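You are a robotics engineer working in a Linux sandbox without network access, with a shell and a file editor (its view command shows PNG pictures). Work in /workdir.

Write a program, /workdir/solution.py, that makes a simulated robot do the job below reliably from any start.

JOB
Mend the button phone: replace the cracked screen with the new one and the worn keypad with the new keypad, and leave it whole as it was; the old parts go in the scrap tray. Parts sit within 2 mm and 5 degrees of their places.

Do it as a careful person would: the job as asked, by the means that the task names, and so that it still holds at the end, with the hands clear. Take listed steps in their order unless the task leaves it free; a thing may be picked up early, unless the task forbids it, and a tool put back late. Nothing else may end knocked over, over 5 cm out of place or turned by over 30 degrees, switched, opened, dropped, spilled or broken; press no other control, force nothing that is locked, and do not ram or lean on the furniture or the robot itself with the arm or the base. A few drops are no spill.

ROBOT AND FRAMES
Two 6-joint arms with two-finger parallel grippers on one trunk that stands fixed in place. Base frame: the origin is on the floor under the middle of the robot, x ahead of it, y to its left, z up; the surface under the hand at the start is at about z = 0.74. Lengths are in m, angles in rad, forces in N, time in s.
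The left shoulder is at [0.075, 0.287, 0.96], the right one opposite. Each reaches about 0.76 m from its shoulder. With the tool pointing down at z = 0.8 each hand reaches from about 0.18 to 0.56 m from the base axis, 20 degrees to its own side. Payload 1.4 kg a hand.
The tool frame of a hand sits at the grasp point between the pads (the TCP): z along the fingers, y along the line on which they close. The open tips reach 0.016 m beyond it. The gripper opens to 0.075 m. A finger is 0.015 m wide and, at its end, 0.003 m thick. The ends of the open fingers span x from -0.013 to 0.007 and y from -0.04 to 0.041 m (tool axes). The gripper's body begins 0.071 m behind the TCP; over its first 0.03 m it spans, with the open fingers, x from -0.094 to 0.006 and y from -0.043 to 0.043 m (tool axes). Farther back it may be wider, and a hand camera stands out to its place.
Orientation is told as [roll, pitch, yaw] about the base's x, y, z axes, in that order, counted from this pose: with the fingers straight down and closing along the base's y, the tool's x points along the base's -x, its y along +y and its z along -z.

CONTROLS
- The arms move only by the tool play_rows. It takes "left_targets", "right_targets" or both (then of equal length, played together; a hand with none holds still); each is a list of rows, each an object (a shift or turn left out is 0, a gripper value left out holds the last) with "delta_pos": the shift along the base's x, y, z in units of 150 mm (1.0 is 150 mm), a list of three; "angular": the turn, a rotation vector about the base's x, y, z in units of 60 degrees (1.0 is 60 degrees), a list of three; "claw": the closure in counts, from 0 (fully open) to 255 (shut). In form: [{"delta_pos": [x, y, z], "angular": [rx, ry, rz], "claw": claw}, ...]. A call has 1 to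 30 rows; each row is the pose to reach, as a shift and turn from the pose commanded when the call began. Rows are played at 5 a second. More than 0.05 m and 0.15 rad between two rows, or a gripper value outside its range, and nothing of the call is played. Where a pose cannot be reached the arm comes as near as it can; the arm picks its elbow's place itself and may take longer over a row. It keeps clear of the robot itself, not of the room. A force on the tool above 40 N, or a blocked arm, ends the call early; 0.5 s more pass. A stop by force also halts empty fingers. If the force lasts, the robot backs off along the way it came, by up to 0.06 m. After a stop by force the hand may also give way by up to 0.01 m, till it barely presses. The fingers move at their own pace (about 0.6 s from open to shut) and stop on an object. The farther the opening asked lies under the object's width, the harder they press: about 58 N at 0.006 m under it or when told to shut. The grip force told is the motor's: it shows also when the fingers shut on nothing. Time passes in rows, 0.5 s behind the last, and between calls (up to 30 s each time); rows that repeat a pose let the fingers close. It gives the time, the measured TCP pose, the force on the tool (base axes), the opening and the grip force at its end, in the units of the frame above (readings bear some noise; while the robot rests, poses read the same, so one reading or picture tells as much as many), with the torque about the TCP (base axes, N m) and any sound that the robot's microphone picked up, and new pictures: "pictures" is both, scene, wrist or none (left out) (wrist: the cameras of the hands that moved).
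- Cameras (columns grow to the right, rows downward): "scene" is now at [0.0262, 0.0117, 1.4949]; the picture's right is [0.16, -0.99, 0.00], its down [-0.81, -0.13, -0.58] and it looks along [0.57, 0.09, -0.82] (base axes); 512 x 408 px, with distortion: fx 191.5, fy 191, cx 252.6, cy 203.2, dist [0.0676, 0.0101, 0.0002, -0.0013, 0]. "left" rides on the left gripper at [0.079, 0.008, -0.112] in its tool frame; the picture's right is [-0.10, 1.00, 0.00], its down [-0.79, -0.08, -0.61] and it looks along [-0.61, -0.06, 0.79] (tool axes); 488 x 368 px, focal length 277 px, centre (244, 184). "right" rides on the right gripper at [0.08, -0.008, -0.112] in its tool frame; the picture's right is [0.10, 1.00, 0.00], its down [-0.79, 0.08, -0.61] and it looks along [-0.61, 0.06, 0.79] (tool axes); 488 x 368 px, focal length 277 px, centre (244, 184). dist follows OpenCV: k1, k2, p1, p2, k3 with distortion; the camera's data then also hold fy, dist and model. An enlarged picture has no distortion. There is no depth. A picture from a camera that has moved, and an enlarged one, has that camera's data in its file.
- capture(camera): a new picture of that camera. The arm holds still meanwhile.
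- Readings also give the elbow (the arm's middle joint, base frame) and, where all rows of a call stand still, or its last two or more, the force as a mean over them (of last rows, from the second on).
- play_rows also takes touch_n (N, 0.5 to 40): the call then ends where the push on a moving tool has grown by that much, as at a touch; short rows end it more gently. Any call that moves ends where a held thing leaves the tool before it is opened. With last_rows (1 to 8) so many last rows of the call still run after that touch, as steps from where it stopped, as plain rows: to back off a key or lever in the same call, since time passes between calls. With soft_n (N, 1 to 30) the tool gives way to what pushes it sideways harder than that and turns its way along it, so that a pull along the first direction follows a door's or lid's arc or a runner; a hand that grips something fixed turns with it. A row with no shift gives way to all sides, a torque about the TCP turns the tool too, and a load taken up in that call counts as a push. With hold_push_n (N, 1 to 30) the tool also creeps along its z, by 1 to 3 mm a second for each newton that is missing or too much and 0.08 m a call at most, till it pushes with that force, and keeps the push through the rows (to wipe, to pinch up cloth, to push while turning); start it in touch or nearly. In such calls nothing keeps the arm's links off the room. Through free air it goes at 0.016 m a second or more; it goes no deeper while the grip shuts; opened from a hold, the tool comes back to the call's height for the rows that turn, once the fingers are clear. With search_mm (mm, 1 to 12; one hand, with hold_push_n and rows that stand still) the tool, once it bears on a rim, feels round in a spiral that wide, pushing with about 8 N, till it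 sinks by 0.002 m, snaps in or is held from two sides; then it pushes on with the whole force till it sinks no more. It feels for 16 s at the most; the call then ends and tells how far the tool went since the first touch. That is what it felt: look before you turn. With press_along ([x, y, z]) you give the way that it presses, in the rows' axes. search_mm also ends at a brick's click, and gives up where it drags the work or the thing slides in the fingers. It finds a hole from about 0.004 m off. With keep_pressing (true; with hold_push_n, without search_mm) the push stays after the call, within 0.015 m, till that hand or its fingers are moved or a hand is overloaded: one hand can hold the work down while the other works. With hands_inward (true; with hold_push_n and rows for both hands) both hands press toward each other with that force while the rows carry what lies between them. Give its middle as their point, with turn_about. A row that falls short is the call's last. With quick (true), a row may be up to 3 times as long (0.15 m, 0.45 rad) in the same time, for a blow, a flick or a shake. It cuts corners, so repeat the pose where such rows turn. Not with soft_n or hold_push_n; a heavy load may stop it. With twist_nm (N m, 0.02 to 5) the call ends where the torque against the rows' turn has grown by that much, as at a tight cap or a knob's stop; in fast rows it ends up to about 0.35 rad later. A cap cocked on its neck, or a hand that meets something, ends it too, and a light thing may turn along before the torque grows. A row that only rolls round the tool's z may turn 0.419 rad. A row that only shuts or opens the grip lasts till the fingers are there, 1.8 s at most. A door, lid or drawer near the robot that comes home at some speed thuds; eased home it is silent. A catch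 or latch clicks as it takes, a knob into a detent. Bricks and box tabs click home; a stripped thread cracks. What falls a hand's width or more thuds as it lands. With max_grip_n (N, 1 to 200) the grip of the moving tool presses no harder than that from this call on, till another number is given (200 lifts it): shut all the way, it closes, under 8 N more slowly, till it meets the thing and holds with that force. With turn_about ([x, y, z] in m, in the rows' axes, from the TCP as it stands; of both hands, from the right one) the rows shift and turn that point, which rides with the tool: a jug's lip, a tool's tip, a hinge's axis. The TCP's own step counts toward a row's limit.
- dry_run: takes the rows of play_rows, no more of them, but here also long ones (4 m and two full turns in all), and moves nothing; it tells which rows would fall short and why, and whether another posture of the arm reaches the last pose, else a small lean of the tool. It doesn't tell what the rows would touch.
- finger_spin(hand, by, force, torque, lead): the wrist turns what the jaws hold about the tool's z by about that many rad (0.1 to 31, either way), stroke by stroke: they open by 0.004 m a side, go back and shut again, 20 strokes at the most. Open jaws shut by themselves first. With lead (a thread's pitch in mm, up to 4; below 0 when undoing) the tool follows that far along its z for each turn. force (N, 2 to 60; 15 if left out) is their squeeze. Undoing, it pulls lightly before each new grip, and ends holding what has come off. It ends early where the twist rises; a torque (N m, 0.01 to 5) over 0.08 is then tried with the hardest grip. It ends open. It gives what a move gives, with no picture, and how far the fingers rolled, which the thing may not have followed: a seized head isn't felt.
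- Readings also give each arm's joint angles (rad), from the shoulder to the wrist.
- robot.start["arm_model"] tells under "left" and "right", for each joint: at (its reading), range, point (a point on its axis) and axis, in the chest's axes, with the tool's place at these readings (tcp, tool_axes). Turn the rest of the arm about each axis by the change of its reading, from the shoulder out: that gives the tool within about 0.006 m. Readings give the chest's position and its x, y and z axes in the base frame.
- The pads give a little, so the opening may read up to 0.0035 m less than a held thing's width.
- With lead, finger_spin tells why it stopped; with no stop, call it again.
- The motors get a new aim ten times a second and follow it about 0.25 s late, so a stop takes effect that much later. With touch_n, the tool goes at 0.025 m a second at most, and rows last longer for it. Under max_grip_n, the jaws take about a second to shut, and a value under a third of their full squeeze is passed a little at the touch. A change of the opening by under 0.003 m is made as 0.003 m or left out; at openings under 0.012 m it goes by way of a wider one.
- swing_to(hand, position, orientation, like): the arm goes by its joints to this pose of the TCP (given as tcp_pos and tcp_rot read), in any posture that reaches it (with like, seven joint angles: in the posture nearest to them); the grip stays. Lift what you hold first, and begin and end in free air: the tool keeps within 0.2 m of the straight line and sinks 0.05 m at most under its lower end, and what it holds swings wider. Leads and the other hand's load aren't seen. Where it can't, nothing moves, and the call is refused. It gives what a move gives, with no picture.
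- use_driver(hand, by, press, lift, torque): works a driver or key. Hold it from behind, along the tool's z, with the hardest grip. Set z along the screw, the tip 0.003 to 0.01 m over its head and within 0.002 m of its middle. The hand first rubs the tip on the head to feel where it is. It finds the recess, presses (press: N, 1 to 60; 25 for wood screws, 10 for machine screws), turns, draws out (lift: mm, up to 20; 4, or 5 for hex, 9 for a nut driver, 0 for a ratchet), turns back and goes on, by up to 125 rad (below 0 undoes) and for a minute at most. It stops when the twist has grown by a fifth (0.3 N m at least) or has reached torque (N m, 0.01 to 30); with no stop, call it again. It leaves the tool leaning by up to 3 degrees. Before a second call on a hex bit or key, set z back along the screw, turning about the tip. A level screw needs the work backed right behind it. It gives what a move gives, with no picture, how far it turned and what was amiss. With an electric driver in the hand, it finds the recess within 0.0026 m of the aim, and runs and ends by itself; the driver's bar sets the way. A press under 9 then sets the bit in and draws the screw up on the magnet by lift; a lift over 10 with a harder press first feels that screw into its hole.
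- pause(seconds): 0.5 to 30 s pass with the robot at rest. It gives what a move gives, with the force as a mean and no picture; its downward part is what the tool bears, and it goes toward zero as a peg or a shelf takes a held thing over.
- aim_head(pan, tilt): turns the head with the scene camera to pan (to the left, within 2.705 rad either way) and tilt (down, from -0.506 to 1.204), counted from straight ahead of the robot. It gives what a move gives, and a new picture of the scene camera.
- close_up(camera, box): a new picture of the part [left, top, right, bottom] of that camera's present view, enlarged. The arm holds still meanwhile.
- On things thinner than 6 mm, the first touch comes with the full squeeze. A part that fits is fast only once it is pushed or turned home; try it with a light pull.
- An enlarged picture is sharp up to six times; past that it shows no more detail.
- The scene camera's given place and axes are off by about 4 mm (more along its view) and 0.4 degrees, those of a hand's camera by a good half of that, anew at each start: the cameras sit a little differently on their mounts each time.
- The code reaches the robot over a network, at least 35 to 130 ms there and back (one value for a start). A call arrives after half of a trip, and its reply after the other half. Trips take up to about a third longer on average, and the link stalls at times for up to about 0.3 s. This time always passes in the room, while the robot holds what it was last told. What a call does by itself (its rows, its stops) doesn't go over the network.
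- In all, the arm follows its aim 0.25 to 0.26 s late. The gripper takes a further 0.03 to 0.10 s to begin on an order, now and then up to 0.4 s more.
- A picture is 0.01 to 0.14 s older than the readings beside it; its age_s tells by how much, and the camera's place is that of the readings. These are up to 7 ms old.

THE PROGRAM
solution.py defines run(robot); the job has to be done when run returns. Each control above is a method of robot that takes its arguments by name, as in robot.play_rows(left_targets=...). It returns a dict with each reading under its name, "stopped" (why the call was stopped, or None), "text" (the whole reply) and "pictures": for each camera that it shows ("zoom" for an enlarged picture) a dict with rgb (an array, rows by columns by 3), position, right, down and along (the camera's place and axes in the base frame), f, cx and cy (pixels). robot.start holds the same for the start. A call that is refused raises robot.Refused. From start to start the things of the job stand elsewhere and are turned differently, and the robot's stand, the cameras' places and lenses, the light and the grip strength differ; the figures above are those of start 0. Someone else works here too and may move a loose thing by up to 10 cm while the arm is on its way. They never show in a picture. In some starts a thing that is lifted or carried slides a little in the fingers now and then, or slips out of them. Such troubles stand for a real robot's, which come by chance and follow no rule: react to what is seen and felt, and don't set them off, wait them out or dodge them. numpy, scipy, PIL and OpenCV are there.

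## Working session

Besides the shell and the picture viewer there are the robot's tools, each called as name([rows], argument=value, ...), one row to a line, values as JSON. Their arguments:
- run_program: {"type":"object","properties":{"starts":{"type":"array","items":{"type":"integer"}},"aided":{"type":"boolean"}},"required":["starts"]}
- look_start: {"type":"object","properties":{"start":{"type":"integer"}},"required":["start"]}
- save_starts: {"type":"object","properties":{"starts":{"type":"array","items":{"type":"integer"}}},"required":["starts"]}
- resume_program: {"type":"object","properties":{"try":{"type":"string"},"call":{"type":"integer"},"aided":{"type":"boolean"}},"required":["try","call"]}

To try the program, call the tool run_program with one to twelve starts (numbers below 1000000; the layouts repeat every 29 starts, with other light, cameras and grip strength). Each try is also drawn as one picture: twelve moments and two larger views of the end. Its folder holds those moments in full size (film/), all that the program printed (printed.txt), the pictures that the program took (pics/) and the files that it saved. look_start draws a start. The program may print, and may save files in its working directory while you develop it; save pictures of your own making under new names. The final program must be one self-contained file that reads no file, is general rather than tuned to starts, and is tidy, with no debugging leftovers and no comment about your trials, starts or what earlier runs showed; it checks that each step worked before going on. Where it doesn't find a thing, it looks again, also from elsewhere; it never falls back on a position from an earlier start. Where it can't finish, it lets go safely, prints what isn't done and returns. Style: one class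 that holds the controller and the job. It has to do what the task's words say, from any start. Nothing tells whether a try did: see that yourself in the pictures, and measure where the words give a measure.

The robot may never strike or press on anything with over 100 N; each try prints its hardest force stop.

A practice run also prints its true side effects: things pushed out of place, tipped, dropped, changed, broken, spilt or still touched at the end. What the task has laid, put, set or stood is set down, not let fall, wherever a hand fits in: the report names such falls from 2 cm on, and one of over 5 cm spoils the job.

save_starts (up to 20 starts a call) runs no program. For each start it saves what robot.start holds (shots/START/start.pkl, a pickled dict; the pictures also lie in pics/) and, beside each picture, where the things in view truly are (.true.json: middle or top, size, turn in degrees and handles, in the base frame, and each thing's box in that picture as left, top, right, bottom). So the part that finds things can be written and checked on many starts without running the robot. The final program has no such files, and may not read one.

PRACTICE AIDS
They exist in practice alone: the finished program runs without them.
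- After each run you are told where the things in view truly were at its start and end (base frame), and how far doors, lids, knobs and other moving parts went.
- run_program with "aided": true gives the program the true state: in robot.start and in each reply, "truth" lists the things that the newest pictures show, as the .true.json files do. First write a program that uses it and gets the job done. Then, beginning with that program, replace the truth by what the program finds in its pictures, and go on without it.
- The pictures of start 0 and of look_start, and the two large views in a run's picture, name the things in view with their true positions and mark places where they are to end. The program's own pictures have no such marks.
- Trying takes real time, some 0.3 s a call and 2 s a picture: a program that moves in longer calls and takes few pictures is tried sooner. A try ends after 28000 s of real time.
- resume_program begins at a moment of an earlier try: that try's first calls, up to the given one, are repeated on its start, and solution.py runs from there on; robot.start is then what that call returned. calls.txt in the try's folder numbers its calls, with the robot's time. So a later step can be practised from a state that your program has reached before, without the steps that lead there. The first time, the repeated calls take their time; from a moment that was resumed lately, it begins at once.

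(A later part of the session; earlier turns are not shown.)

```bash
cd /workdir && ls && cat mk.sh && wc -l src/* && cat src/f_job.py
```

```text
P.json
P2.json
__pycache__
ba.py
base0.py
core1.py
dev.py
drops.py
ed.py
exp.py
items.pkl
kp.pkl
lib.py
mk.sh
mont.py
old
ov.py
pics
pm.py
pm2.py
runs
shots
solution.py
src
src_v1
start0
t1.py
t2.py
t3.py
t4.py
t5.py
t6.py
t7.py
t8.py
t9.py
tdrop.py
tplan.py
v
cat src/[a-y]_*.py > solution.py
if [ "$1" != final ]; then sed "s/^DROP=0.0/DROP=${1:-0.0}/" src/z_debug.py >> solution.py; fi
python3 -m py_compile solution.py
   12 src/a_head.py
   63 src/b_model.py
   54 src/c_geom.py
  292 src/d_vision.py
   69 src/e_kin.py
  731 src/f_job.py
   81 src/z_debug.py
 1302 total


# ---------------------------------------------------------------- the job

AREA_CENTRE, AREA_SPAN = np.array([440.0, -20.0, TABLE]), (270, 470)
TRAVEL_HEIGHT = TABLE + 45
SCREEN_SEAT, KEYPAD_SEAT, SHELL_SEAT = pose(26, 0, BOARD), pose(-26, 0, BOARD), pose(0, 0, BOARD)
LEVEL = [np.eye(4)]
TILTS = [moved(np.eye(4), turn=(tilt * np.cos(way), tilt * np.sin(way), 0))
         for tilt, count in ((0.27, 6), (0.58, 10)) for way in np.arange(count) * 2 * np.pi / count]
CERTAIN = 1.55


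def make_thing(name, models, seat=None, squeeze=20, likely=1.25):
    """Something on the bench. Its first model shows it upright, the others face down; a part has a seat in the phone.

    A match in a picture counts from the score likely on."""
    body = next(block for block in models[0] if block.step)
    return SimpleNamespace(name=name, models=models, seat=seat, squeeze=squeeze, likely=likely, long=body.long,
                           wide=body.wide, high=body.top, pose=None, face=0, fitted=False, spare=None, missed=[])


def footprint(thing, margin=0.0, count=2):
    """A grid of points on the underside of a thing and margin mm beyond it."""
    x, y = np.linspace(-1, 1, count) * (np.array([[thing.long], [thing.wide]]) / 2 + margin)
    return np.array(list(product(x, y, [0])))


class PhoneMender:
    """Controls the two arms by their cameras and does the job. A step that fails raises RuntimeError."""

    def __init__(self, robot):
        self.robot, self.reading, self.heard = robot, robot.start, ""
        self.bench = self.tray_spot = None
        self.hands = [self.make_hand("left", 1), self.make_hand("right", -1)]
        self.phone = make_thing("phone", [HOLDER])
        self.tray = make_thing("scrap tray", [TRAY])
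        self.mat = make_thing("parts mat", [MAT])
        self.old_screen = make_thing("cracked screen", [SCREEN, SCREEN_BACK], SCREEN_SEAT)
        self.old_keypad = make_thing("worn keypad", [WORN_KEYPAD, WORN_KEYPAD_BACK], KEYPAD_SEAT)
        self.screen = make_thing("new screen", [SCREEN, SCREEN_BACK], SCREEN_SEAT)
        self.keypad = make_thing("new keypad", [NEW_KEYPAD, NEW_KEYPAD_BACK], KEYPAD_SEAT)
        self.shell = make_thing("front shell", [SHELL], SHELL_SEAT, squeeze=40, likely=1.05)
        self.parts = [self.old_screen, self.screen, self.old_keypad, self.keypad, self.shell]
        self.things = [self.phone, self.tray, self.mat] + self.parts
        self.old_screen.fitted = self.old_keypad.fitted = self.shell.fitted = True

    def make_hand(self, name, side):
        """The state of an arm: fix corrects its readings, mount is its pose in its camera, held that of its load."""
        hand = SimpleNamespace(name=name, chain=make_chain(self.reading, name), fix=np.zeros(6), load=None, held=None,
                               lens=make_view(self.reading["pictures"][name]), parked=False, calibrated=False,
                               home=pose(270, 400 * side, TABLE + 220, 0.3 * side) @ DOWN)
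        hand.command = self.read(hand)
        hand.mount = inverse(hand.lens.camera) @ hand.command
        return hand

    # ------------------------------------------------------------ readings

    def call(self, control, **arguments):
        """Uses one of the robot's controls and keeps its readings and what it heard."""
        try:
            reply = getattr(self.robot, control)(**arguments)
        except self.robot.Refused as refusal:
            raise RuntimeError(f"{control} was refused: {refusal}") from refusal
        self.reading = {**self.reading, **reply}
        self.heard += "".join(line for line in reply["text"].splitlines() if line.startswith("heard"))
        return reply

    def read(self, hand):
        position, angles = self.reading[hand.name + "_tcp_pos"], self.reading[hand.name + "_tcp_rot"]
        return pose(*np.multiply(position, 1000), *angles[::-1]) @ DOWN @ TIPS

    def tool(self, hand):
        return moved(self.read(hand), hand.fix[:3], hand.fix[3:])

    def width(self, hand):
        return 1000 * self.reading[hand.name + "_width"]

    def push(self, hand):
        return self.reading[hand.name + "_wrist_force"][2]

    def joints_for(self, hand, tool, near=None):
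        near = np.delete(self.reading[hand.name + "_joint angles"], 2) if near is None else near
        joints = solve_joints(hand.chain, tool, near)
        if joints is None:
            raise RuntimeError(f"the {hand.name} hand cannot reach there")
        return joints

    # ------------------------------------------------------------ motion

    def swing(self, hand, tool):
        """Goes to a pose by the joints, which also leaves no doubt about what the arm's command is."""
        tcp = tool @ inverse(TIPS) @ DOWN
        reply = self.call("swing_to", hand=hand.name, position=(tcp[:3, 3] / 1000).tolist(),
                          orientation=Rotation.from_matrix(tcp[:3, :3]).as_euler("xyz").tolist(),
                          like=list(self.reading[hand.name + "_joint angles"]))
        self.follow(hand, tool, reply["stopped"])

    def play(self, hand, commands, width=None, step=25, **options):
        """Commands these poses one after the other, in rows of at most step mm."""
        path = []
        for start, end in zip([hand.command] + commands, commands):
            path += straight_path(start, end, step)
        for first in range(0, len(path), 30):
            rows = []
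            for command in path[first:first + 30]:
                change = difference(command @ inverse(TIPS), hand.command @ inverse(TIPS))
                rows.append({"delta_pos": (change[:3] / 150).tolist(), "angular": (change[3:] * 3 / np.pi).tolist()})
                if width is not None:
                    rows[-1]["claw"] = round(255 * (1 - min(width, 75) / 75))
            self.follow(hand, command, self.call("play_rows", **{hand.name + "_targets": rows}, **options)["stopped"])

    def follow(self, hand, command, stopped):
        """Notes where a move has left the hand and its load, and whether it went well."""
        hand.command, hand.parked = self.read(hand) if stopped else command, False
        part = hand.load
        if part:
            part.pose = self.tool(hand) @ hand.held
            if self.width(hand) < part.wide - 6:
                hand.load = None
                raise RuntimeError(f"the {part.name} slipped out of the fingers")
        if stopped:
            raise RuntimeError(f"the {hand.name} hand was {stopped}")

    def move(self, hand, *goals, **options):
        """Takes the hand along straight lines; each joint's command leads by what friction holds it back."""
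        stops = [self.read(hand)] + [moved(goal, -hand.fix[:3], -hand.fix[3:]) for goal in goals]
        joints, commands = self.joints_for(hand, stops[0]), []
        for start, end in zip(stops, stops[1:]):
            for tool in straight_path(start, end, 18):
                joints, before = self.joints_for(hand, tool, joints), joints
                commands.append(forward(hand.chain, joints + JOINT_LAG * np.tanh((joints - before) / 0.002))[0])
        self.play(hand, commands + commands[-1:], **options)

    def nudge(self, hand, goal):
        """A small correction by elbow and wrist alone, while friction holds the base and the shoulder."""
        joints = self.joints_for(hand, self.read(hand))
        lag = np.clip(self.joints_for(hand, hand.command) - joints, -0.025, 0.025)[2:]
        weights = np.array([1, 1, 1, 30, 30, 30])
        step = np.linalg.lstsq(weights[:, None] * forward(hand.chain, joints)[1][:, 2:],
                               weights * difference(goal, self.tool(hand)), rcond=None)[0]
        lead = np.sign(step) * np.maximum(np.sign(step) * lag, 0.8 * JOINT_LAG[2:])
        joints[2:] += 0.7 * step + np.where(np.abs(step) > 0.001, lead, lag)
        self.play(hand, [forward(hand.chain, joints)[0]] * 2, step=2)

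    def is_at(self, hand, goal, across, height):
        miss = difference(goal, self.tool(hand))
        return length(miss[:2]) < across and abs(miss[2]) < height

    def settle(self, hand, goal, across, height):
        for _ in range(8):
            if not self.is_at(hand, goal, across, height):
                self.nudge(hand, goal)

    def press(self, hand, force):
        """Loads the soft joints so that the hand, which is in touch, pushes straight down with this force."""
        joints = self.joints_for(hand, self.read(hand))
        joints = joints - force * forward(hand.chain, joints)[1][2] / JOINT_STIFFNESS
        self.play(hand, [forward(hand.chain, joints)[0]] * 2, step=8)

    def lowest(self, hand, tool):
        """The height of the lowest point of the fingers and their load, with the hand at this pose."""
        points = apply(hand.held, footprint(hand.load)) if hand.load else [(0, -40, 0), (0, 40, 0)]
        return min(tool[2, 3], *apply(tool, points)[:, 2])

    def rise(self, hand, height=TRAVEL_HEIGHT):
        tool = self.tool(hand)
        lift = height - self.lowest(hand, tool)
        if lift > 4:
            self.move(hand, moved(tool, (0, 0, 4)), moved(tool, (0, 0, lift)))

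    def park(self, hand):
        if not hand.parked:
            self.rise(hand, TABLE + 90)
            self.swing(hand, hand.home)
            hand.parked = True

    def travel(self, hand, goal, **options):
        """Takes the hand to a goal above everything on the bench, with the other hand out of the way."""
        for other in self.hands:
            if other is not hand:
                self.park(other)
        self.rise(hand)
        lift = max(TRAVEL_HEIGHT - self.lowest(hand, goal), 0)
        self.move(hand, moved(goal, (0, 0, lift)), **options)
        self.swing(hand, hand.command)
        if lift > 2:
            self.move(hand, goal)

    # ------------------------------------------------------------ seeing

    def model_of(self, thing):
        fitted = [part for part in self.parts if part.fitted and thing is self.phone]
        return sum((shifted(part.models[0], *part.seat[:3, 3]) for part in fitted), thing.models[thing.face])

    def others(self, thing):
        """The other things whose places are known; fitted parts count with the phone."""
        return [other for other in self.things if other is not thing and other.pose is not None and not other.fitted]

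    def scene(self, view, thing, place):
        """The thing at a place and the parts that may hide it, as the camera sees them, and its index among them."""
        near = [(other, other.pose) for other in self.others(thing)
                if other.seat is not None and length((other.pose - place)[:2, 3]) < 85]
        things = sorted(near + [(thing, place)], key=lambda pair: pair[1][2, 3])
        return ([(self.model_of(other), inverse(view.camera) @ where) for other, where in things],
                [other is thing for other, _ in things].index(True))

    def zoom(self, camera, lens, points):
        """An enlarged picture of these points, which are given in the camera's frame."""
        size, pixels = np.array(lens.rgb.shape[1::-1]), project(lens, points)
        low, high = pixels.min(axis=0).clip(0, size), pixels.max(axis=0).clip(0, size)
        extent = np.floor(size * max(*(high - low) / size, 0.17))
        corner = np.floor(np.clip((low + high - extent) / 2, 0, size - extent))
        reply = self.call("close_up", camera=camera, box=np.r_[corner, corner + extent].astype(int).tolist())
        return make_view(reply["pictures"]["zoom"])

    def look(self, hand, place, points):
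        """A picture from the hand's camera of these points at a place."""
        camera = self.tool(hand) @ inverse(hand.mount)
        view = self.zoom(hand.name, hand.lens, apply(inverse(camera) @ place, points))
        view.camera, view.fingers = camera, [apply(hand.mount, piece) for piece in finger_pieces(self.width(hand))]
        return view

    def look_at(self, hand, thing, margin):
        return self.look(hand, thing.pose, footprint(thing, margin))

    def overview(self):
        """The whole working area from the head, with both arms out of the way."""
        for hand in self.hands:
            self.park(hand)
        way = AREA_CENTRE - make_view(self.robot.start["pictures"]["scene"]).camera[:3, 3]
        lens = make_view(self.call("aim_head", pan=0.0, tilt=float(np.arctan2(-way[2], way[0])))["pictures"]["scene"])
        halves = [np.c_[(CORNERS + (0, side)) * AREA_SPAN / (1, 2), np.zeros(4)] + AREA_CENTRE for side in (-1, 1)]
        views = [self.zoom("scene", lens, apply(inverse(lens.camera), half)) for half in halves]
        self.bench = stitched(views, AREA_CENTRE, np.add(AREA_SPAN, 50))
        return self.bench

    def grounded(self, view, part, place):
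        """A part's pose, slid along the line of sight until it rests on something."""
        ray = place[:3, 3] - view.camera[:3, 3]
        shifts = np.outer(TABLE + np.arange(0, 42) - place[2, 3], ray / ray[2])
        gaps = self.clearance(apply(place, footprint(part, -6, 7)) + shifts[:, None], part).min(axis=1)
        return moved(place, shifts[np.argmax(gaps > -0.5)])

    def best_match(self, view, thing, centre, span, yaws, tilts):
        """The best score and pose for a thing within span of centre, leaving out the places of other parts."""
        loose, best = thing.seat is not None, (0.0, None)
        stiffness = firmness((4, 4, 4 if view.fingers else 1), 0.1 if loose else (0.02, 0.02, 0.1),
                             view.camera[:3, :3].T)
        taken = [part.pose for part in self.parts if loose and part is not thing and part.pose is not None
                 and abs(part.long - thing.long) < 10]
        turns = [tilt @ pose(yaw=yaw) for tilt in tilts for yaw in yaws]
        for place, likeness in candidates(view, self.model_of(thing), centre, span, turns, 4 + len(tilts) // 2,
                                          1 + thing.long / 60):
            for reaches in ((8, 5), (5, 3, 2)):
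                place = self.grounded(view, thing, place) if loose else place
                placed, score = fit(view, *self.scene(view, thing, place), stiffness, reaches)
                place = view.camera @ placed
            if likeness + score > best[0] and all(length((place - other)[:2, 3]) > 14 for other in taken):
                best = likeness + score, place if loose else standing(place)
        return best

    def spot(self, view, thing, centre, span, yaws=None):
< truncated lines 314-476 >
...timeError("the scrap tray is out of reach")

    def free_spot(self, part):
        """A pose on bare bench, on the robot's side of the phone, with room for a part and the fingers."""
        view = self.bench
        taken = np.linalg.norm(hues_against_bench(view.rgb), axis=-1) > 0.22
        taken = cv2.morphologyEx(taken.astype(np.uint8), cv2.MORPH_OPEN, np.ones((3, 3)))
        for thing, margin, value in [(part, 12, 0)] + [(other, 0, 1) for other in self.others(part)]:
            fill(taken, project(view, apply(inverse(view.camera) @ thing.pose, footprint(thing, margin))), value)
        rows, columns = np.nonzero(cv2.dilate(taken, np.ones((96, max(int(part.long) + 30, 90)))) == 0)
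        if not len(rows):
            raise RuntimeError("there is no room on the bench")
        spots = (np.c_[columns, rows] - view.centre) * (1, -1) + view.camera[:2, 3]
        wish = apply(self.phone.pose, (-135, 90 if part is self.shell else 0, 0))[:2]
        costs = np.linalg.norm(spots - wish, axis=1) + 2 * np.maximum(TRUNK_FRONT + 145 - spots[:, 0], 0)
        return pose(*spots[costs.argmin()], TABLE, yaw_of(self.phone.pose))

    def grips_on(self, part):
        """The grips that leave room for the fingers, the plainest first."""
        grips, low = [], 1.8 if part is self.shell else 1.2
        for quarter, lean, along, higher, slack in product(range(4), np.arange(-0.3, 0.8, 0.06), (0, 1, -1), (0, 1),
                                                           (18, 10, 5)):
            size, extent = (part.long, part.wide) if quarter % 2 else (part.wide, part.long)
            if size + slack < 75:
                tool = (pose(yaw=quarter * np.pi / 2) @ pose(along * (0.4 * extent - 9))
                        @ grip_pose(lean, low + higher * (part.high - 2.6 - low)))
                cost = (abs(lean - 0.18) + 3 * max(lean - 0.54, 0) + 0.5 * (quarter > 0) + 0.8 * abs(along)
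                        + 0.4 * higher + 4 / slack)
                grips.append(SimpleNamespace(tool=tool, size=size, opening=size + slack, quarter=quarter,
                                             posture=(quarter, lean, along), cost=cost))
        sweeps = np.array([apply(part.pose @ grip.tool, finger_sweep(grip.size, grip.opening)) for grip in grips])
        for grip, gap in zip(grips, self.clearance(sweeps, part).min(axis=1)):
            grip.cost += 1.5 * max(-gap, 0) + 2 * part.missed.count(grip.quarter)
        return sorted(grips, key=lambda grip: grip.cost)

    def choose_grip(self, part, destination):
        """The best hand and grip for a part. It should also reach the destination, and with the elbow well bent."""
        best, choice, tried = np.inf, None, set()
        for grip in self.grips_on(part):
            if grip.cost >= best or grip.posture in tried:
                continue
            tried.add(grip.posture)
            for hand in self.hands_by_distance(part.pose):
                if self.reaches(hand, part.pose @ grip.tool):
                    place = destination(hand, part, grip.tool)
                    bend = min(self.bend(hand, end @ grip.tool) for end in (part.pose, place) if end is not None)
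                    cost = grip.cost + 3 * (place is None) + max(1.2 - bend, 0)
                    if cost < best:
                        best, choice = cost, (hand, grip)
        if choice is None:
            raise RuntimeError(f"the {part.name} is out of reach")
        return choice

    # ------------------------------------------------------------ handling parts

    def approach(self, part, destination):
        """Brings an open hand over a part, wherever that lies by now; gives the hand and the grip."""
        hand, grip = self.choose_grip(part, destination)
        for attempt in range(5):
            if not hand.calibrated:
                self.calibrate(hand)
            goal = part.pose @ grip.tool
            self.travel(hand, moved(goal, (0, 0, max(TRAVEL_HEIGHT - self.lowest(hand, goal), 24))), width=75)
            if length((part.pose - self.phone.pose)[:2, 3]) < 90:
                self.register(hand, self.look_at(hand, self.phone, 0), 6, 0.04)
            seen = part.fitted or self.spot_again(self.look_at(hand, part, 30), part)
            if not seen:
                self.search(part)
            elif attempt > 1:
                return hand, grip
            before, (hand, grip) = hand, self.choose_grip(part, destination)
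            if seen and hand is before and length(difference(part.pose @ grip.tool, goal)[3:]) < 0.3:
                return hand, grip
        raise RuntimeError(f"the {part.name} is not where it was")

    def line_up(self, hand, part, grip, gap):
        """Brings the open fingers to gap mm above the grip, by the hand's camera."""
        aim, enough = ((2, 2.5), (4, 5)) if gap else ((0.8, 0.5), (1.5, 0.7))
        self.move(hand, part.pose @ pose(z=gap + 1) @ grip.tool, width=grip.opening)
        for _ in range(4):
            self.settle(hand, part.pose @ pose(z=gap) @ grip.tool, *aim)
            view = self.look_at(hand, part, 20)
            if part.fitted:
                self.register(hand, view)
            else:
                part.pose = self.sight(view, part, 3.0, 0.03)
            if self.is_at(hand, part.pose @ pose(z=gap) @ grip.tool, *enough):
                return

    def grasp(self, hand, part, grip):
        """Shuts the fingers on the part, anew if they miss it or come to hold it too high or too low."""
        self.line_up(hand, part, grip, 11)
        for allowed in (1.3, 1.6, 4):
            self.line_up(hand, part, grip, 0)
            self.shut(hand, part.squeeze)
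            if -3.5 < self.width(hand) - grip.size < 1.5 and self.is_at(hand, part.pose @ grip.tool, 6, allowed):
                hand.load, hand.held = part, inverse(self.tool(hand)) @ part.pose
                hand.held[1, 3] = 0
                return
            self.play(hand, [hand.command] * 3, width=grip.opening)
        raise RuntimeError(f"the fingers missed the {part.name}")

    def pick(self, part, destination):
        """Grips a part by two sides and lifts it; gives the hand that holds it."""
        part.spare = self.free_spot(part)
        hand, grip = self.approach(part, destination)
        part.missed.append(grip.quarter)
        self.grasp(hand, part, grip)
        if part is self.shell:
            self.pull_off(hand)
        part.fitted = False
        self.rise(hand, self.lowest(hand, self.tool(hand)) + 13)
        self.measure_load(hand, self.look_at(hand, part, 12))
        part.missed.clear()
        return hand

    def shut(self, hand, squeeze):
        """Shuts the fingers and waits until they have stopped."""
        for _ in range(5):
            before = self.width(hand)
            self.play(hand, [hand.command] * 2, width=0, max_grip_n=squeeze)
            if abs(self.width(hand) - before) < 0.5 and self.reading[hand.name + "_finger_force"] > 2:
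                return

    def pull_off(self, hand):
        start = self.read(hand)[2, 3]
        for _ in range(20):
            self.play(hand, [moved(hand.command, (0, 0, 4))] * 2)
            if self.read(hand)[2, 3] > start + 5 - 0.16 * self.push(hand):
                return
        raise RuntimeError("the shell does not come off")

    def release(self, hand, force=0.5):
        """Opens the fingers while the part is still pushed onto what bears it, and rises."""
        self.press(hand, force)
        hand.load = None
        self.play(hand, [hand.command] * 4, width=self.width(hand) + 18)
        self.rise(hand, self.tool(hand)[2, 3] + 18)

    def lower(self, hand):
        """Goes down until something bears the hand."""
        for _ in range(25):
            self.play(hand, [moved(hand.command, (0, 0, -4))] * 2)
            if self.push(hand) > 2 and (self.read(hand) - hand.command)[2, 3] > 7:
                return
        raise RuntimeError("nothing was felt under the hand")

    def carry(self, hand, destination, height):
        """Takes the load to this height over its destination."""
        place = destination(hand, hand.load, inverse(hand.held))
        if place is None:
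            raise RuntimeError(f"the {hand.load.name} needs another grip")
        self.travel(hand, place @ pose(z=height) @ inverse(hand.held))

    def set_down(self, hand, destination):
        part = hand.load
        self.carry(hand, destination, 8)
        self.lower(hand)
        self.release(hand)
        if not self.spot_again(self.look_at(hand, part, 30), part):
            self.search(part)

    def misfit(self, part):
        """How far a part is from its seat: across, upward in the mean and upward at its highest corner."""
        offsets = apply(inverse(self.phone.pose @ part.seat) @ part.pose, footprint(part)) - footprint(part)
        return np.linalg.norm(offsets[:, :2], axis=1).max(), offsets[:, 2].mean(), offsets[:, 2].max()

    def observe(self, hand, shift=2.0, turn=0.015):
        """Measures how the load sits in the fingers and where the hand is over the phone."""
        view = self.look_at(hand, hand.load, 25)
        self.measure_load(hand, view)
        self.register(hand, view, shift, turn)

    def insert(self, hand):
        """Lines the load up over its seat and lowers it in; tells whether it went in."""
        part = hand.load

        def over(height):
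            return self.phone.pose @ part.seat @ pose(z=height) @ inverse(hand.held)

        high, low = (11.5, 4.5) if part is self.shell else (8, 3.6)
        for _ in range(3):
            self.move(hand, over(high))
            self.observe(hand)
            if self.is_at(hand, over(high), 2, 2.5) and length(difference(over(high), self.tool(hand))[3:]) < 0.012:
                break
        self.settle(hand, over(high - 1), 0.8, 1.5)
        for _ in range(4):
            self.settle(hand, over(low), 0.35, 0.7)
            self.observe(hand)
            if self.is_at(hand, over(low), 0.55, 1.0):
                break
        for height in (1, -0.5, -1):
            self.nudge(hand, over(height))
        self.press(hand, 4)
        self.observe(hand)
        across, up, _ = self.misfit(part)
        return across < 1.6 and up < (2.5 if part is self.shell else 1.1)

    def snap_home(self, hand):
        """Pushes the shell down until it snaps, and eases off gently."""
        force = 4
        while force < 32 and not self.snapped():
            force += 5
            self.press(hand, force)
        for less in range(force - 5, 5, -5):
            self.press(hand, less)

    def snapped(self):
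        return self.heard.rfind("snap") > self.heard.rfind("pop")

    def in_tray(self, part):
        x, y, z = (inverse(self.tray.pose) @ part.pose)[:3, 3]
        return abs(x) < self.tray.long / 2 - 16 and abs(y) < self.tray.wide / 2 - 16 and z < 16

    # ------------------------------------------------------------ the steps

    def survey(self):
        if self.phone.pose is None and not self.spot_anywhere(self.overview(), self.phone):
            self.search_by_hand(self.phone)
        for part in (self.old_screen, self.old_keypad, self.shell):
            part.pose = self.phone.pose @ part.seat
        self.search(self.tray, self.screen, self.keypad)

    def take_off(self, part):
        if length((part.pose - self.phone.pose)[:2, 3]) < 125:
            self.set_down(self.pick(part, self.bench_place), self.bench_place)

    def scrap(self, part):
        if not self.in_tray(part):
            self.tray_spot = self.free_tray_spot(part)
            hand = self.pick(part, self.tray_place)
            self.carry(hand, self.tray_place, 40)
            view = self.look_at(hand, self.tray, 10)
            self.measure_load(hand, view)
            self.tray.pose = standing(self.sight(view, self.tray, 8, 0.03, least=0.72))
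            self.set_down(hand, self.tray_place)
        if not self.in_tray(part):
            raise RuntimeError(f"the {part.name} is not in the tray")

    def install(self, part):
        hand = self.pick(part, self.seat_place)
        self.carry(hand, self.seat_place, 18)
        self.observe(hand, 5, 0.03)
        self.heard = ""
        if not any(self.insert(hand) for _ in range(4)):
            raise RuntimeError(f"the {part.name} does not go in")
        if part is self.shell:
            self.snap_home(hand)
        self.release(hand, 4 if part is self.shell else 0.5)
        view = self.look_at(hand, part, 25)
        self.register(hand, view)
        part.pose = self.sight(view, part, 2.0, 0.03)
        across, up, highest = self.misfit(part)
        if across > 1.6 or up > 1 or highest > 1.6 or (part is self.shell and not self.snapped()):
            raise RuntimeError(f"the {part.name} does not sit in its place")
        part.pose, part.fitted = self.phone.pose @ part.seat, True

    def check_tray(self):
        self.search(self.tray, self.old_screen, self.old_keypad)
        self.scrap(self.old_screen)
        self.scrap(self.old_keypad)

    def free_hands(self):
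        """Lays down whatever is held, on the bench if that can be reached, and takes the arms out of the way."""
        for hand in self.hands:
            if hand.load and not hand.load.fitted and self.bench_place(hand, hand.load, inverse(hand.held)) is not None:
                self.set_down(hand, self.bench_place)
            elif hand.load:
                self.lower(hand)
                self.release(hand)
        for hand in self.hands:
            self.park(hand)

    def attempt(self, step, *parts):
        """Does a step; after a mishap it frees the hands, looks where things are and tries again."""
        for number in range(8):
            try:
                if number:
                    self.free_hands()
                if number and parts:
                    self.search(*parts)
                step(*parts)
                return True
            except RuntimeError as mishap:
                print(f"Mishap: {mishap}")
        return False

    def mend(self):
        steps = [("finding the phone, the tray and the new parts", self.survey),
                 ("taking the front shell off", self.take_off, self.shell),
                 ("scrapping the cracked screen", self.scrap, self.old_screen),
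                 ("scrapping the worn keypad", self.scrap, self.old_keypad),
                 ("fitting the new screen", self.install, self.screen),
                 ("fitting the new keypad", self.install, self.keypad),
                 ("snapping the front shell on", self.install, self.shell),
                 ("checking that the old parts lie in the tray", self.check_tray)]
        while steps and self.attempt(*steps[0][1:]):
            del steps[0]
        if not self.attempt(self.free_hands):
            steps.append(("taking the hands clear",))
        print("Not done: " + "; ".join(step[0] for step in steps) if steps else "The phone is mended.")


def run(robot):
    PhoneMender(robot).mend()
```

```bash
cd /workdir && sed -n 250,440p src/f_job.py
```

```text
        taken = [part.pose for part in self.parts if loose and part is not thing and part.pose is not None
                 and abs(part.long - thing.long) < 10]
        turns = [tilt @ pose(yaw=yaw) for tilt in tilts for yaw in yaws]
        for place, likeness in candidates(view, self.model_of(thing), centre, span, turns, 4 + len(tilts) // 2,
                                          1 + thing.long / 60):
            for reaches in ((8, 5), (5, 3, 2)):
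                place = self.grounded(view, thing, place) if loose else place
                placed, score = fit(view, *self.scene(view, thing, place), stiffness, reaches)
                place = view.camera @ placed
            if likeness + score > best[0] and all(length((place - other)[:2, 3]) > 14 for other in taken):
                best = likeness + score, place if loose else standing(place)
        return best

    def spot(self, view, thing, centre, span, yaws=None):
        """Looks for a thing within span of centre, a part also leaning or face down; notes its pose if it is there."""
        if yaws is None:
            yaws = np.radians(np.arange(-180, 180, 10 if thing.long < 100 else 6))
        ways = [(0, LEVEL)]
        if thing.seat is not None and max(span) < 200:
            ways += [(0, TILTS)] + [(face, LEVEL) for face in range(1, len(thing.models))]
        best, found = thing.likely, (thing.face, thing.pose)
        for thing.face, tilts in ways:
            score, place = self.best_match(view, thing, centre, span, yaws, tilts)
            if score > (CERTAIN if thing.face else best):
                best, found = score, (thing.face, place)
            if best > CERTAIN:
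                break
        thing.face, thing.pose = found
        return best > thing.likely

    def spot_again(self, view, thing):
        """Looks for a thing about where it was."""
        return thing.pose is not None and self.spot(view, thing, thing.pose[:3, 3], (24, 24),
                                                    yaw_of(thing.pose) + np.radians(np.arange(-12, 13, 4)))

    def search(self, *needed):
        """Finds everything that is loose anew. What is needed and not seen by the head, the hands look for."""
        view, lost = self.overview(), []
        for group in ([self.tray, self.mat], [part for part in self.parts if not part.fitted]):
            gone = [thing for thing in group if not (self.spot_again(view, thing) or self.spot_in_tray(view, thing))]
            lost += [thing.name for thing in gone if not self.spot_anywhere(view, thing)]
        for thing in needed:
            if thing.name in lost:
                self.search_by_hand(thing)

    def spot_in_tray(self, view, thing):
        """Looks for an old part in the tray by its colour, however it lies there."""
        if self.tray.pose is None or (thing is not self.old_screen and thing is not self.old_keypad):
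            return False
        floor = apply(self.tray.pose @ pose(z=8), footprint(self.tray, -8, 40))
        red, blue = sample(hues_against_bench(view.rgb), project(view, apply(inverse(view.camera), floor))[None])[0].T
        shows = (red < 0.9) & ((blue < -0.4) if thing is self.old_keypad else (red > 0.12) & (blue > -0.15))
        if shows.mean() < (0.03 if self.in_tray(thing) else 0.09):
            return False
        thing.pose = pose(*np.median(floor[shows], axis=0)[:2], TABLE + 4)
        return True

    def spot_anywhere(self, view, thing):
        near = thing.pose is not None and self.spot(view, thing, np.r_[thing.pose[:2, 3], TABLE], (130, 130))
        return near or self.spot(view, thing, AREA_CENTRE, AREA_SPAN)

    def search_by_hand(self, thing):
        places = [pose(*AREA_CENTRE + (x, y, 0)) for y in (0, -220, 220) for x in (-80, 80)]
        if thing.pose is not None:
            places.insert(0, pose(*thing.pose[:2, 3], TABLE))
        for place in places:
            hand = self.hands_by_distance(place)[0]
            goal = self.vantage(hand, place, 90)
            if goal is not None:
                self.travel(hand, goal, width=75)
                if self.spot(self.look(hand, place, footprint(thing, 110)), thing, place[:3, 3], (115, 115)):
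                    return
        raise RuntimeError(f"the {thing.name} was not found")

    def sight(self, view, thing, shift, turn, least=0.5):
        """The pose of a thing in a picture, where it is known within about shift and turn."""
        placed, score = track(view, *self.scene(view, thing, thing.pose), shift, turn, 0.72)
        if score < least:
            raise RuntimeError(f"the {thing.name} is not where it was")
        return view.camera @ placed

    def register(self, hand, view, shift=2.0, turn=0.015):
        """Corrects the hand's pose by the phone, which stands fixed."""
        correction = self.phone.pose @ inverse(self.sight(view, self.phone, shift, turn))
        view.camera = correction @ view.camera
        hand.fix = difference(view.camera @ hand.mount, self.read(hand))
        if hand.load:
            hand.load.pose = self.tool(hand) @ hand.held

    def measure_load(self, hand, view):
        hand.load.pose = self.sight(view, hand.load, 2.5, 0.05)
        hand.held = inverse(self.tool(hand)) @ hand.load.pose

    def calibrate(self, hand):
        """Finds how the camera sits on the hand from the fingertips, and where the hand is from the phone."""
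        for x, y in ((-30, 0), (-60, 25), (-60, -25)):
            goal = self.vantage(hand, self.phone.pose @ pose(x, y), 80)
            if goal is None:
                continue
            self.travel(hand, goal, width=75)
            view, mount = self.look_at(hand, self.phone, 5), hand.mount
            for reach in (20, 12, 6, 3, 2):
                edges = finger_edges(view, mount, self.width(hand))
                mount, agree = adjust(view, edges, mount, hand.mount, firmness(2.5, 0.005), reach)
            if agree.mean() > 0.5:
                hand.mount, view.camera = mount, self.tool(hand) @ inverse(mount)
                view.fingers = [apply(mount, piece) for piece in finger_pieces(self.width(hand))]
                self.register(hand, view, 10, 0.05)
                hand.calibrated = True
                return
        raise RuntimeError(f"the {hand.name} camera does not show its fingertips")

    # ------------------------------------------------------------ planning

    def clearance(self, points, part=None):
        """How far each point lies above the bench and what is known to be on it, leaving out a part."""
        gaps = points[..., 2] - TABLE
        for thing in self.others(part):
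            x, y, z = np.moveaxis(apply(inverse(thing.pose), points), -1, 0)
            tops = np.full(z.shape, -np.inf)
            for solid in self.model_of(thing) + ([TRAY_FLOOR] if thing is self.tray else []):
                tops[(np.abs(x - solid.x) < solid.long / 2) & (np.abs(y - solid.y) < solid.wide / 2)] = solid.top
            gaps = np.minimum(gaps, z - tops)
        return gaps

    def bend(self, hand, tool):
        """The elbow's angle with the hand at this pose; 0 where the hand's body is not free or a joint has no room."""
        body = apply(tool, HAND_BODY)
        if np.any((body[:, 0] < TRUNK_FRONT) & (body[:, 2] < TRUNK_TOP)) or self.clearance(body, hand.load).min() < 4:
            return 0.0
        joints = solve_joints(hand.chain, tool, hand.chain.at)
        if joints is None or np.any(np.abs(joints - hand.chain.limits.T) < JOINT_ROOM):
            return 0.0
        return joints[2]

    def reaches(self, hand, tool):
        """Whether the hand gets to this pose and to the air above it."""
        return self.bend(hand, tool) > 0 and self.bend(hand, moved(tool, (0, 0, TABLE + 100 - tool[2, 3]))) > 0

    def hands_by_distance(self, place):
        return sorted(self.hands, key=lambda hand: length(hand.chain.points[0] - place[:3, 3]))

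    def vantage(self, hand, place, height):
        """A pose from which the hand looks down on a place, or None."""
        goals = (place @ grip_pose(lean, height) for lean in np.arange(0.15, 0.78, 0.06))
        return next((goal for goal in goals if self.reaches(hand, goal)), None)

    def bench_place(self, hand, part, grip):
        """Where a part in this grip can be laid on bare bench, turned as nearly like the phone as may be, or None."""
        for yaw in (0, 0.6, -0.6, 1.2, -1.2, 1.8, -1.8):
            place = part.spare @ pose(yaw=yaw)
            if self.reaches(hand, place @ grip):
                return place
        return None

    def tray_place(self, hand, part, grip):
        """Where a part in this grip can be laid in the tray, or None."""
        spot = apply(self.tray.pose, self.tray_spot)
        x, y, _ = spot - hand.chain.points[0]
        place = pose(*spot, np.arctan2(y, x) - yaw_of(grip))
        return place if self.reaches(hand, place @ grip) else None

    def seat_place(self, hand, part, grip):
        """The part's seat, if it can be put in there in this grip, in good view and with a steady arm, else None."""
        place = self.phone.pose @ part.seat
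        height = apply(grip, [(TIP_CORNER, 0, 0), (-TIP_CORNER, 0, 0)])[:, 2].min()
        square = grip[1, 1] > 0.98 and grip[2, 2] < -0.78 and abs(grip[0, 3]) < 16 and -1 < height < part.high - 1.2
        return place if square and not part.face and self.bend(hand, place @ grip) > 0.9 else None

    def free_tray_spot(self, part):
        """The end of the tray for a part: away from the other old part, else from the robot, and within reach."""
        other = self.old_keypad if part is self.old_screen else self.old_screen
        away = apply(inverse(self.tray.pose), other.pose[:3, 3] * self.in_tray(other))[0]
        for x in np.copysign(34, away) * np.array([-1, 0, 1]):
            if any(self.vantage(hand, pose(*apply(self.tray.pose, (x, 0, 4))), 0) is not None for hand in self.hands):
                return x, 0, 4
        raise RuntimeError("the scrap tray is out of reach")

    def free_spot(self, part):
        """A pose on bare bench, on the robot's side of the phone, with room for a part and the fingers."""
        view = self.bench
        taken = np.linalg.norm(hues_against_bench(view.rgb), axis=-1) > 0.22
        taken = cv2.morphologyEx(taken.astype(np.uint8), cv2.MORPH_OPEN, np.ones((3, 3)))
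        for thing, margin, value in [(part, 12, 0)] + [(other, 0, 1) for other in self.others(part)]:
            fill(taken, project(view, apply(inverse(view.camera) @ thing.pose, footprint(thing, margin))), value)
        rows, columns = np.nonzero(cv2.dilate(taken, np.ones((96, max(int(part.long) + 30, 90)))) == 0)
        if not len(rows):
            raise RuntimeError("there is no room on the bench")
        spots = (np.c_[columns, rows] - view.centre) * (1, -1) + view.camera[:2, 3]
        wish = apply(self.phone.pose, (-135, 90 if part is self.shell else 0, 0))[:2]
        costs = np.linalg.norm(spots - wish, axis=1) + 2 * np.maximum(TRUNK_FRONT + 145 - spots[:, 0], 0)
```

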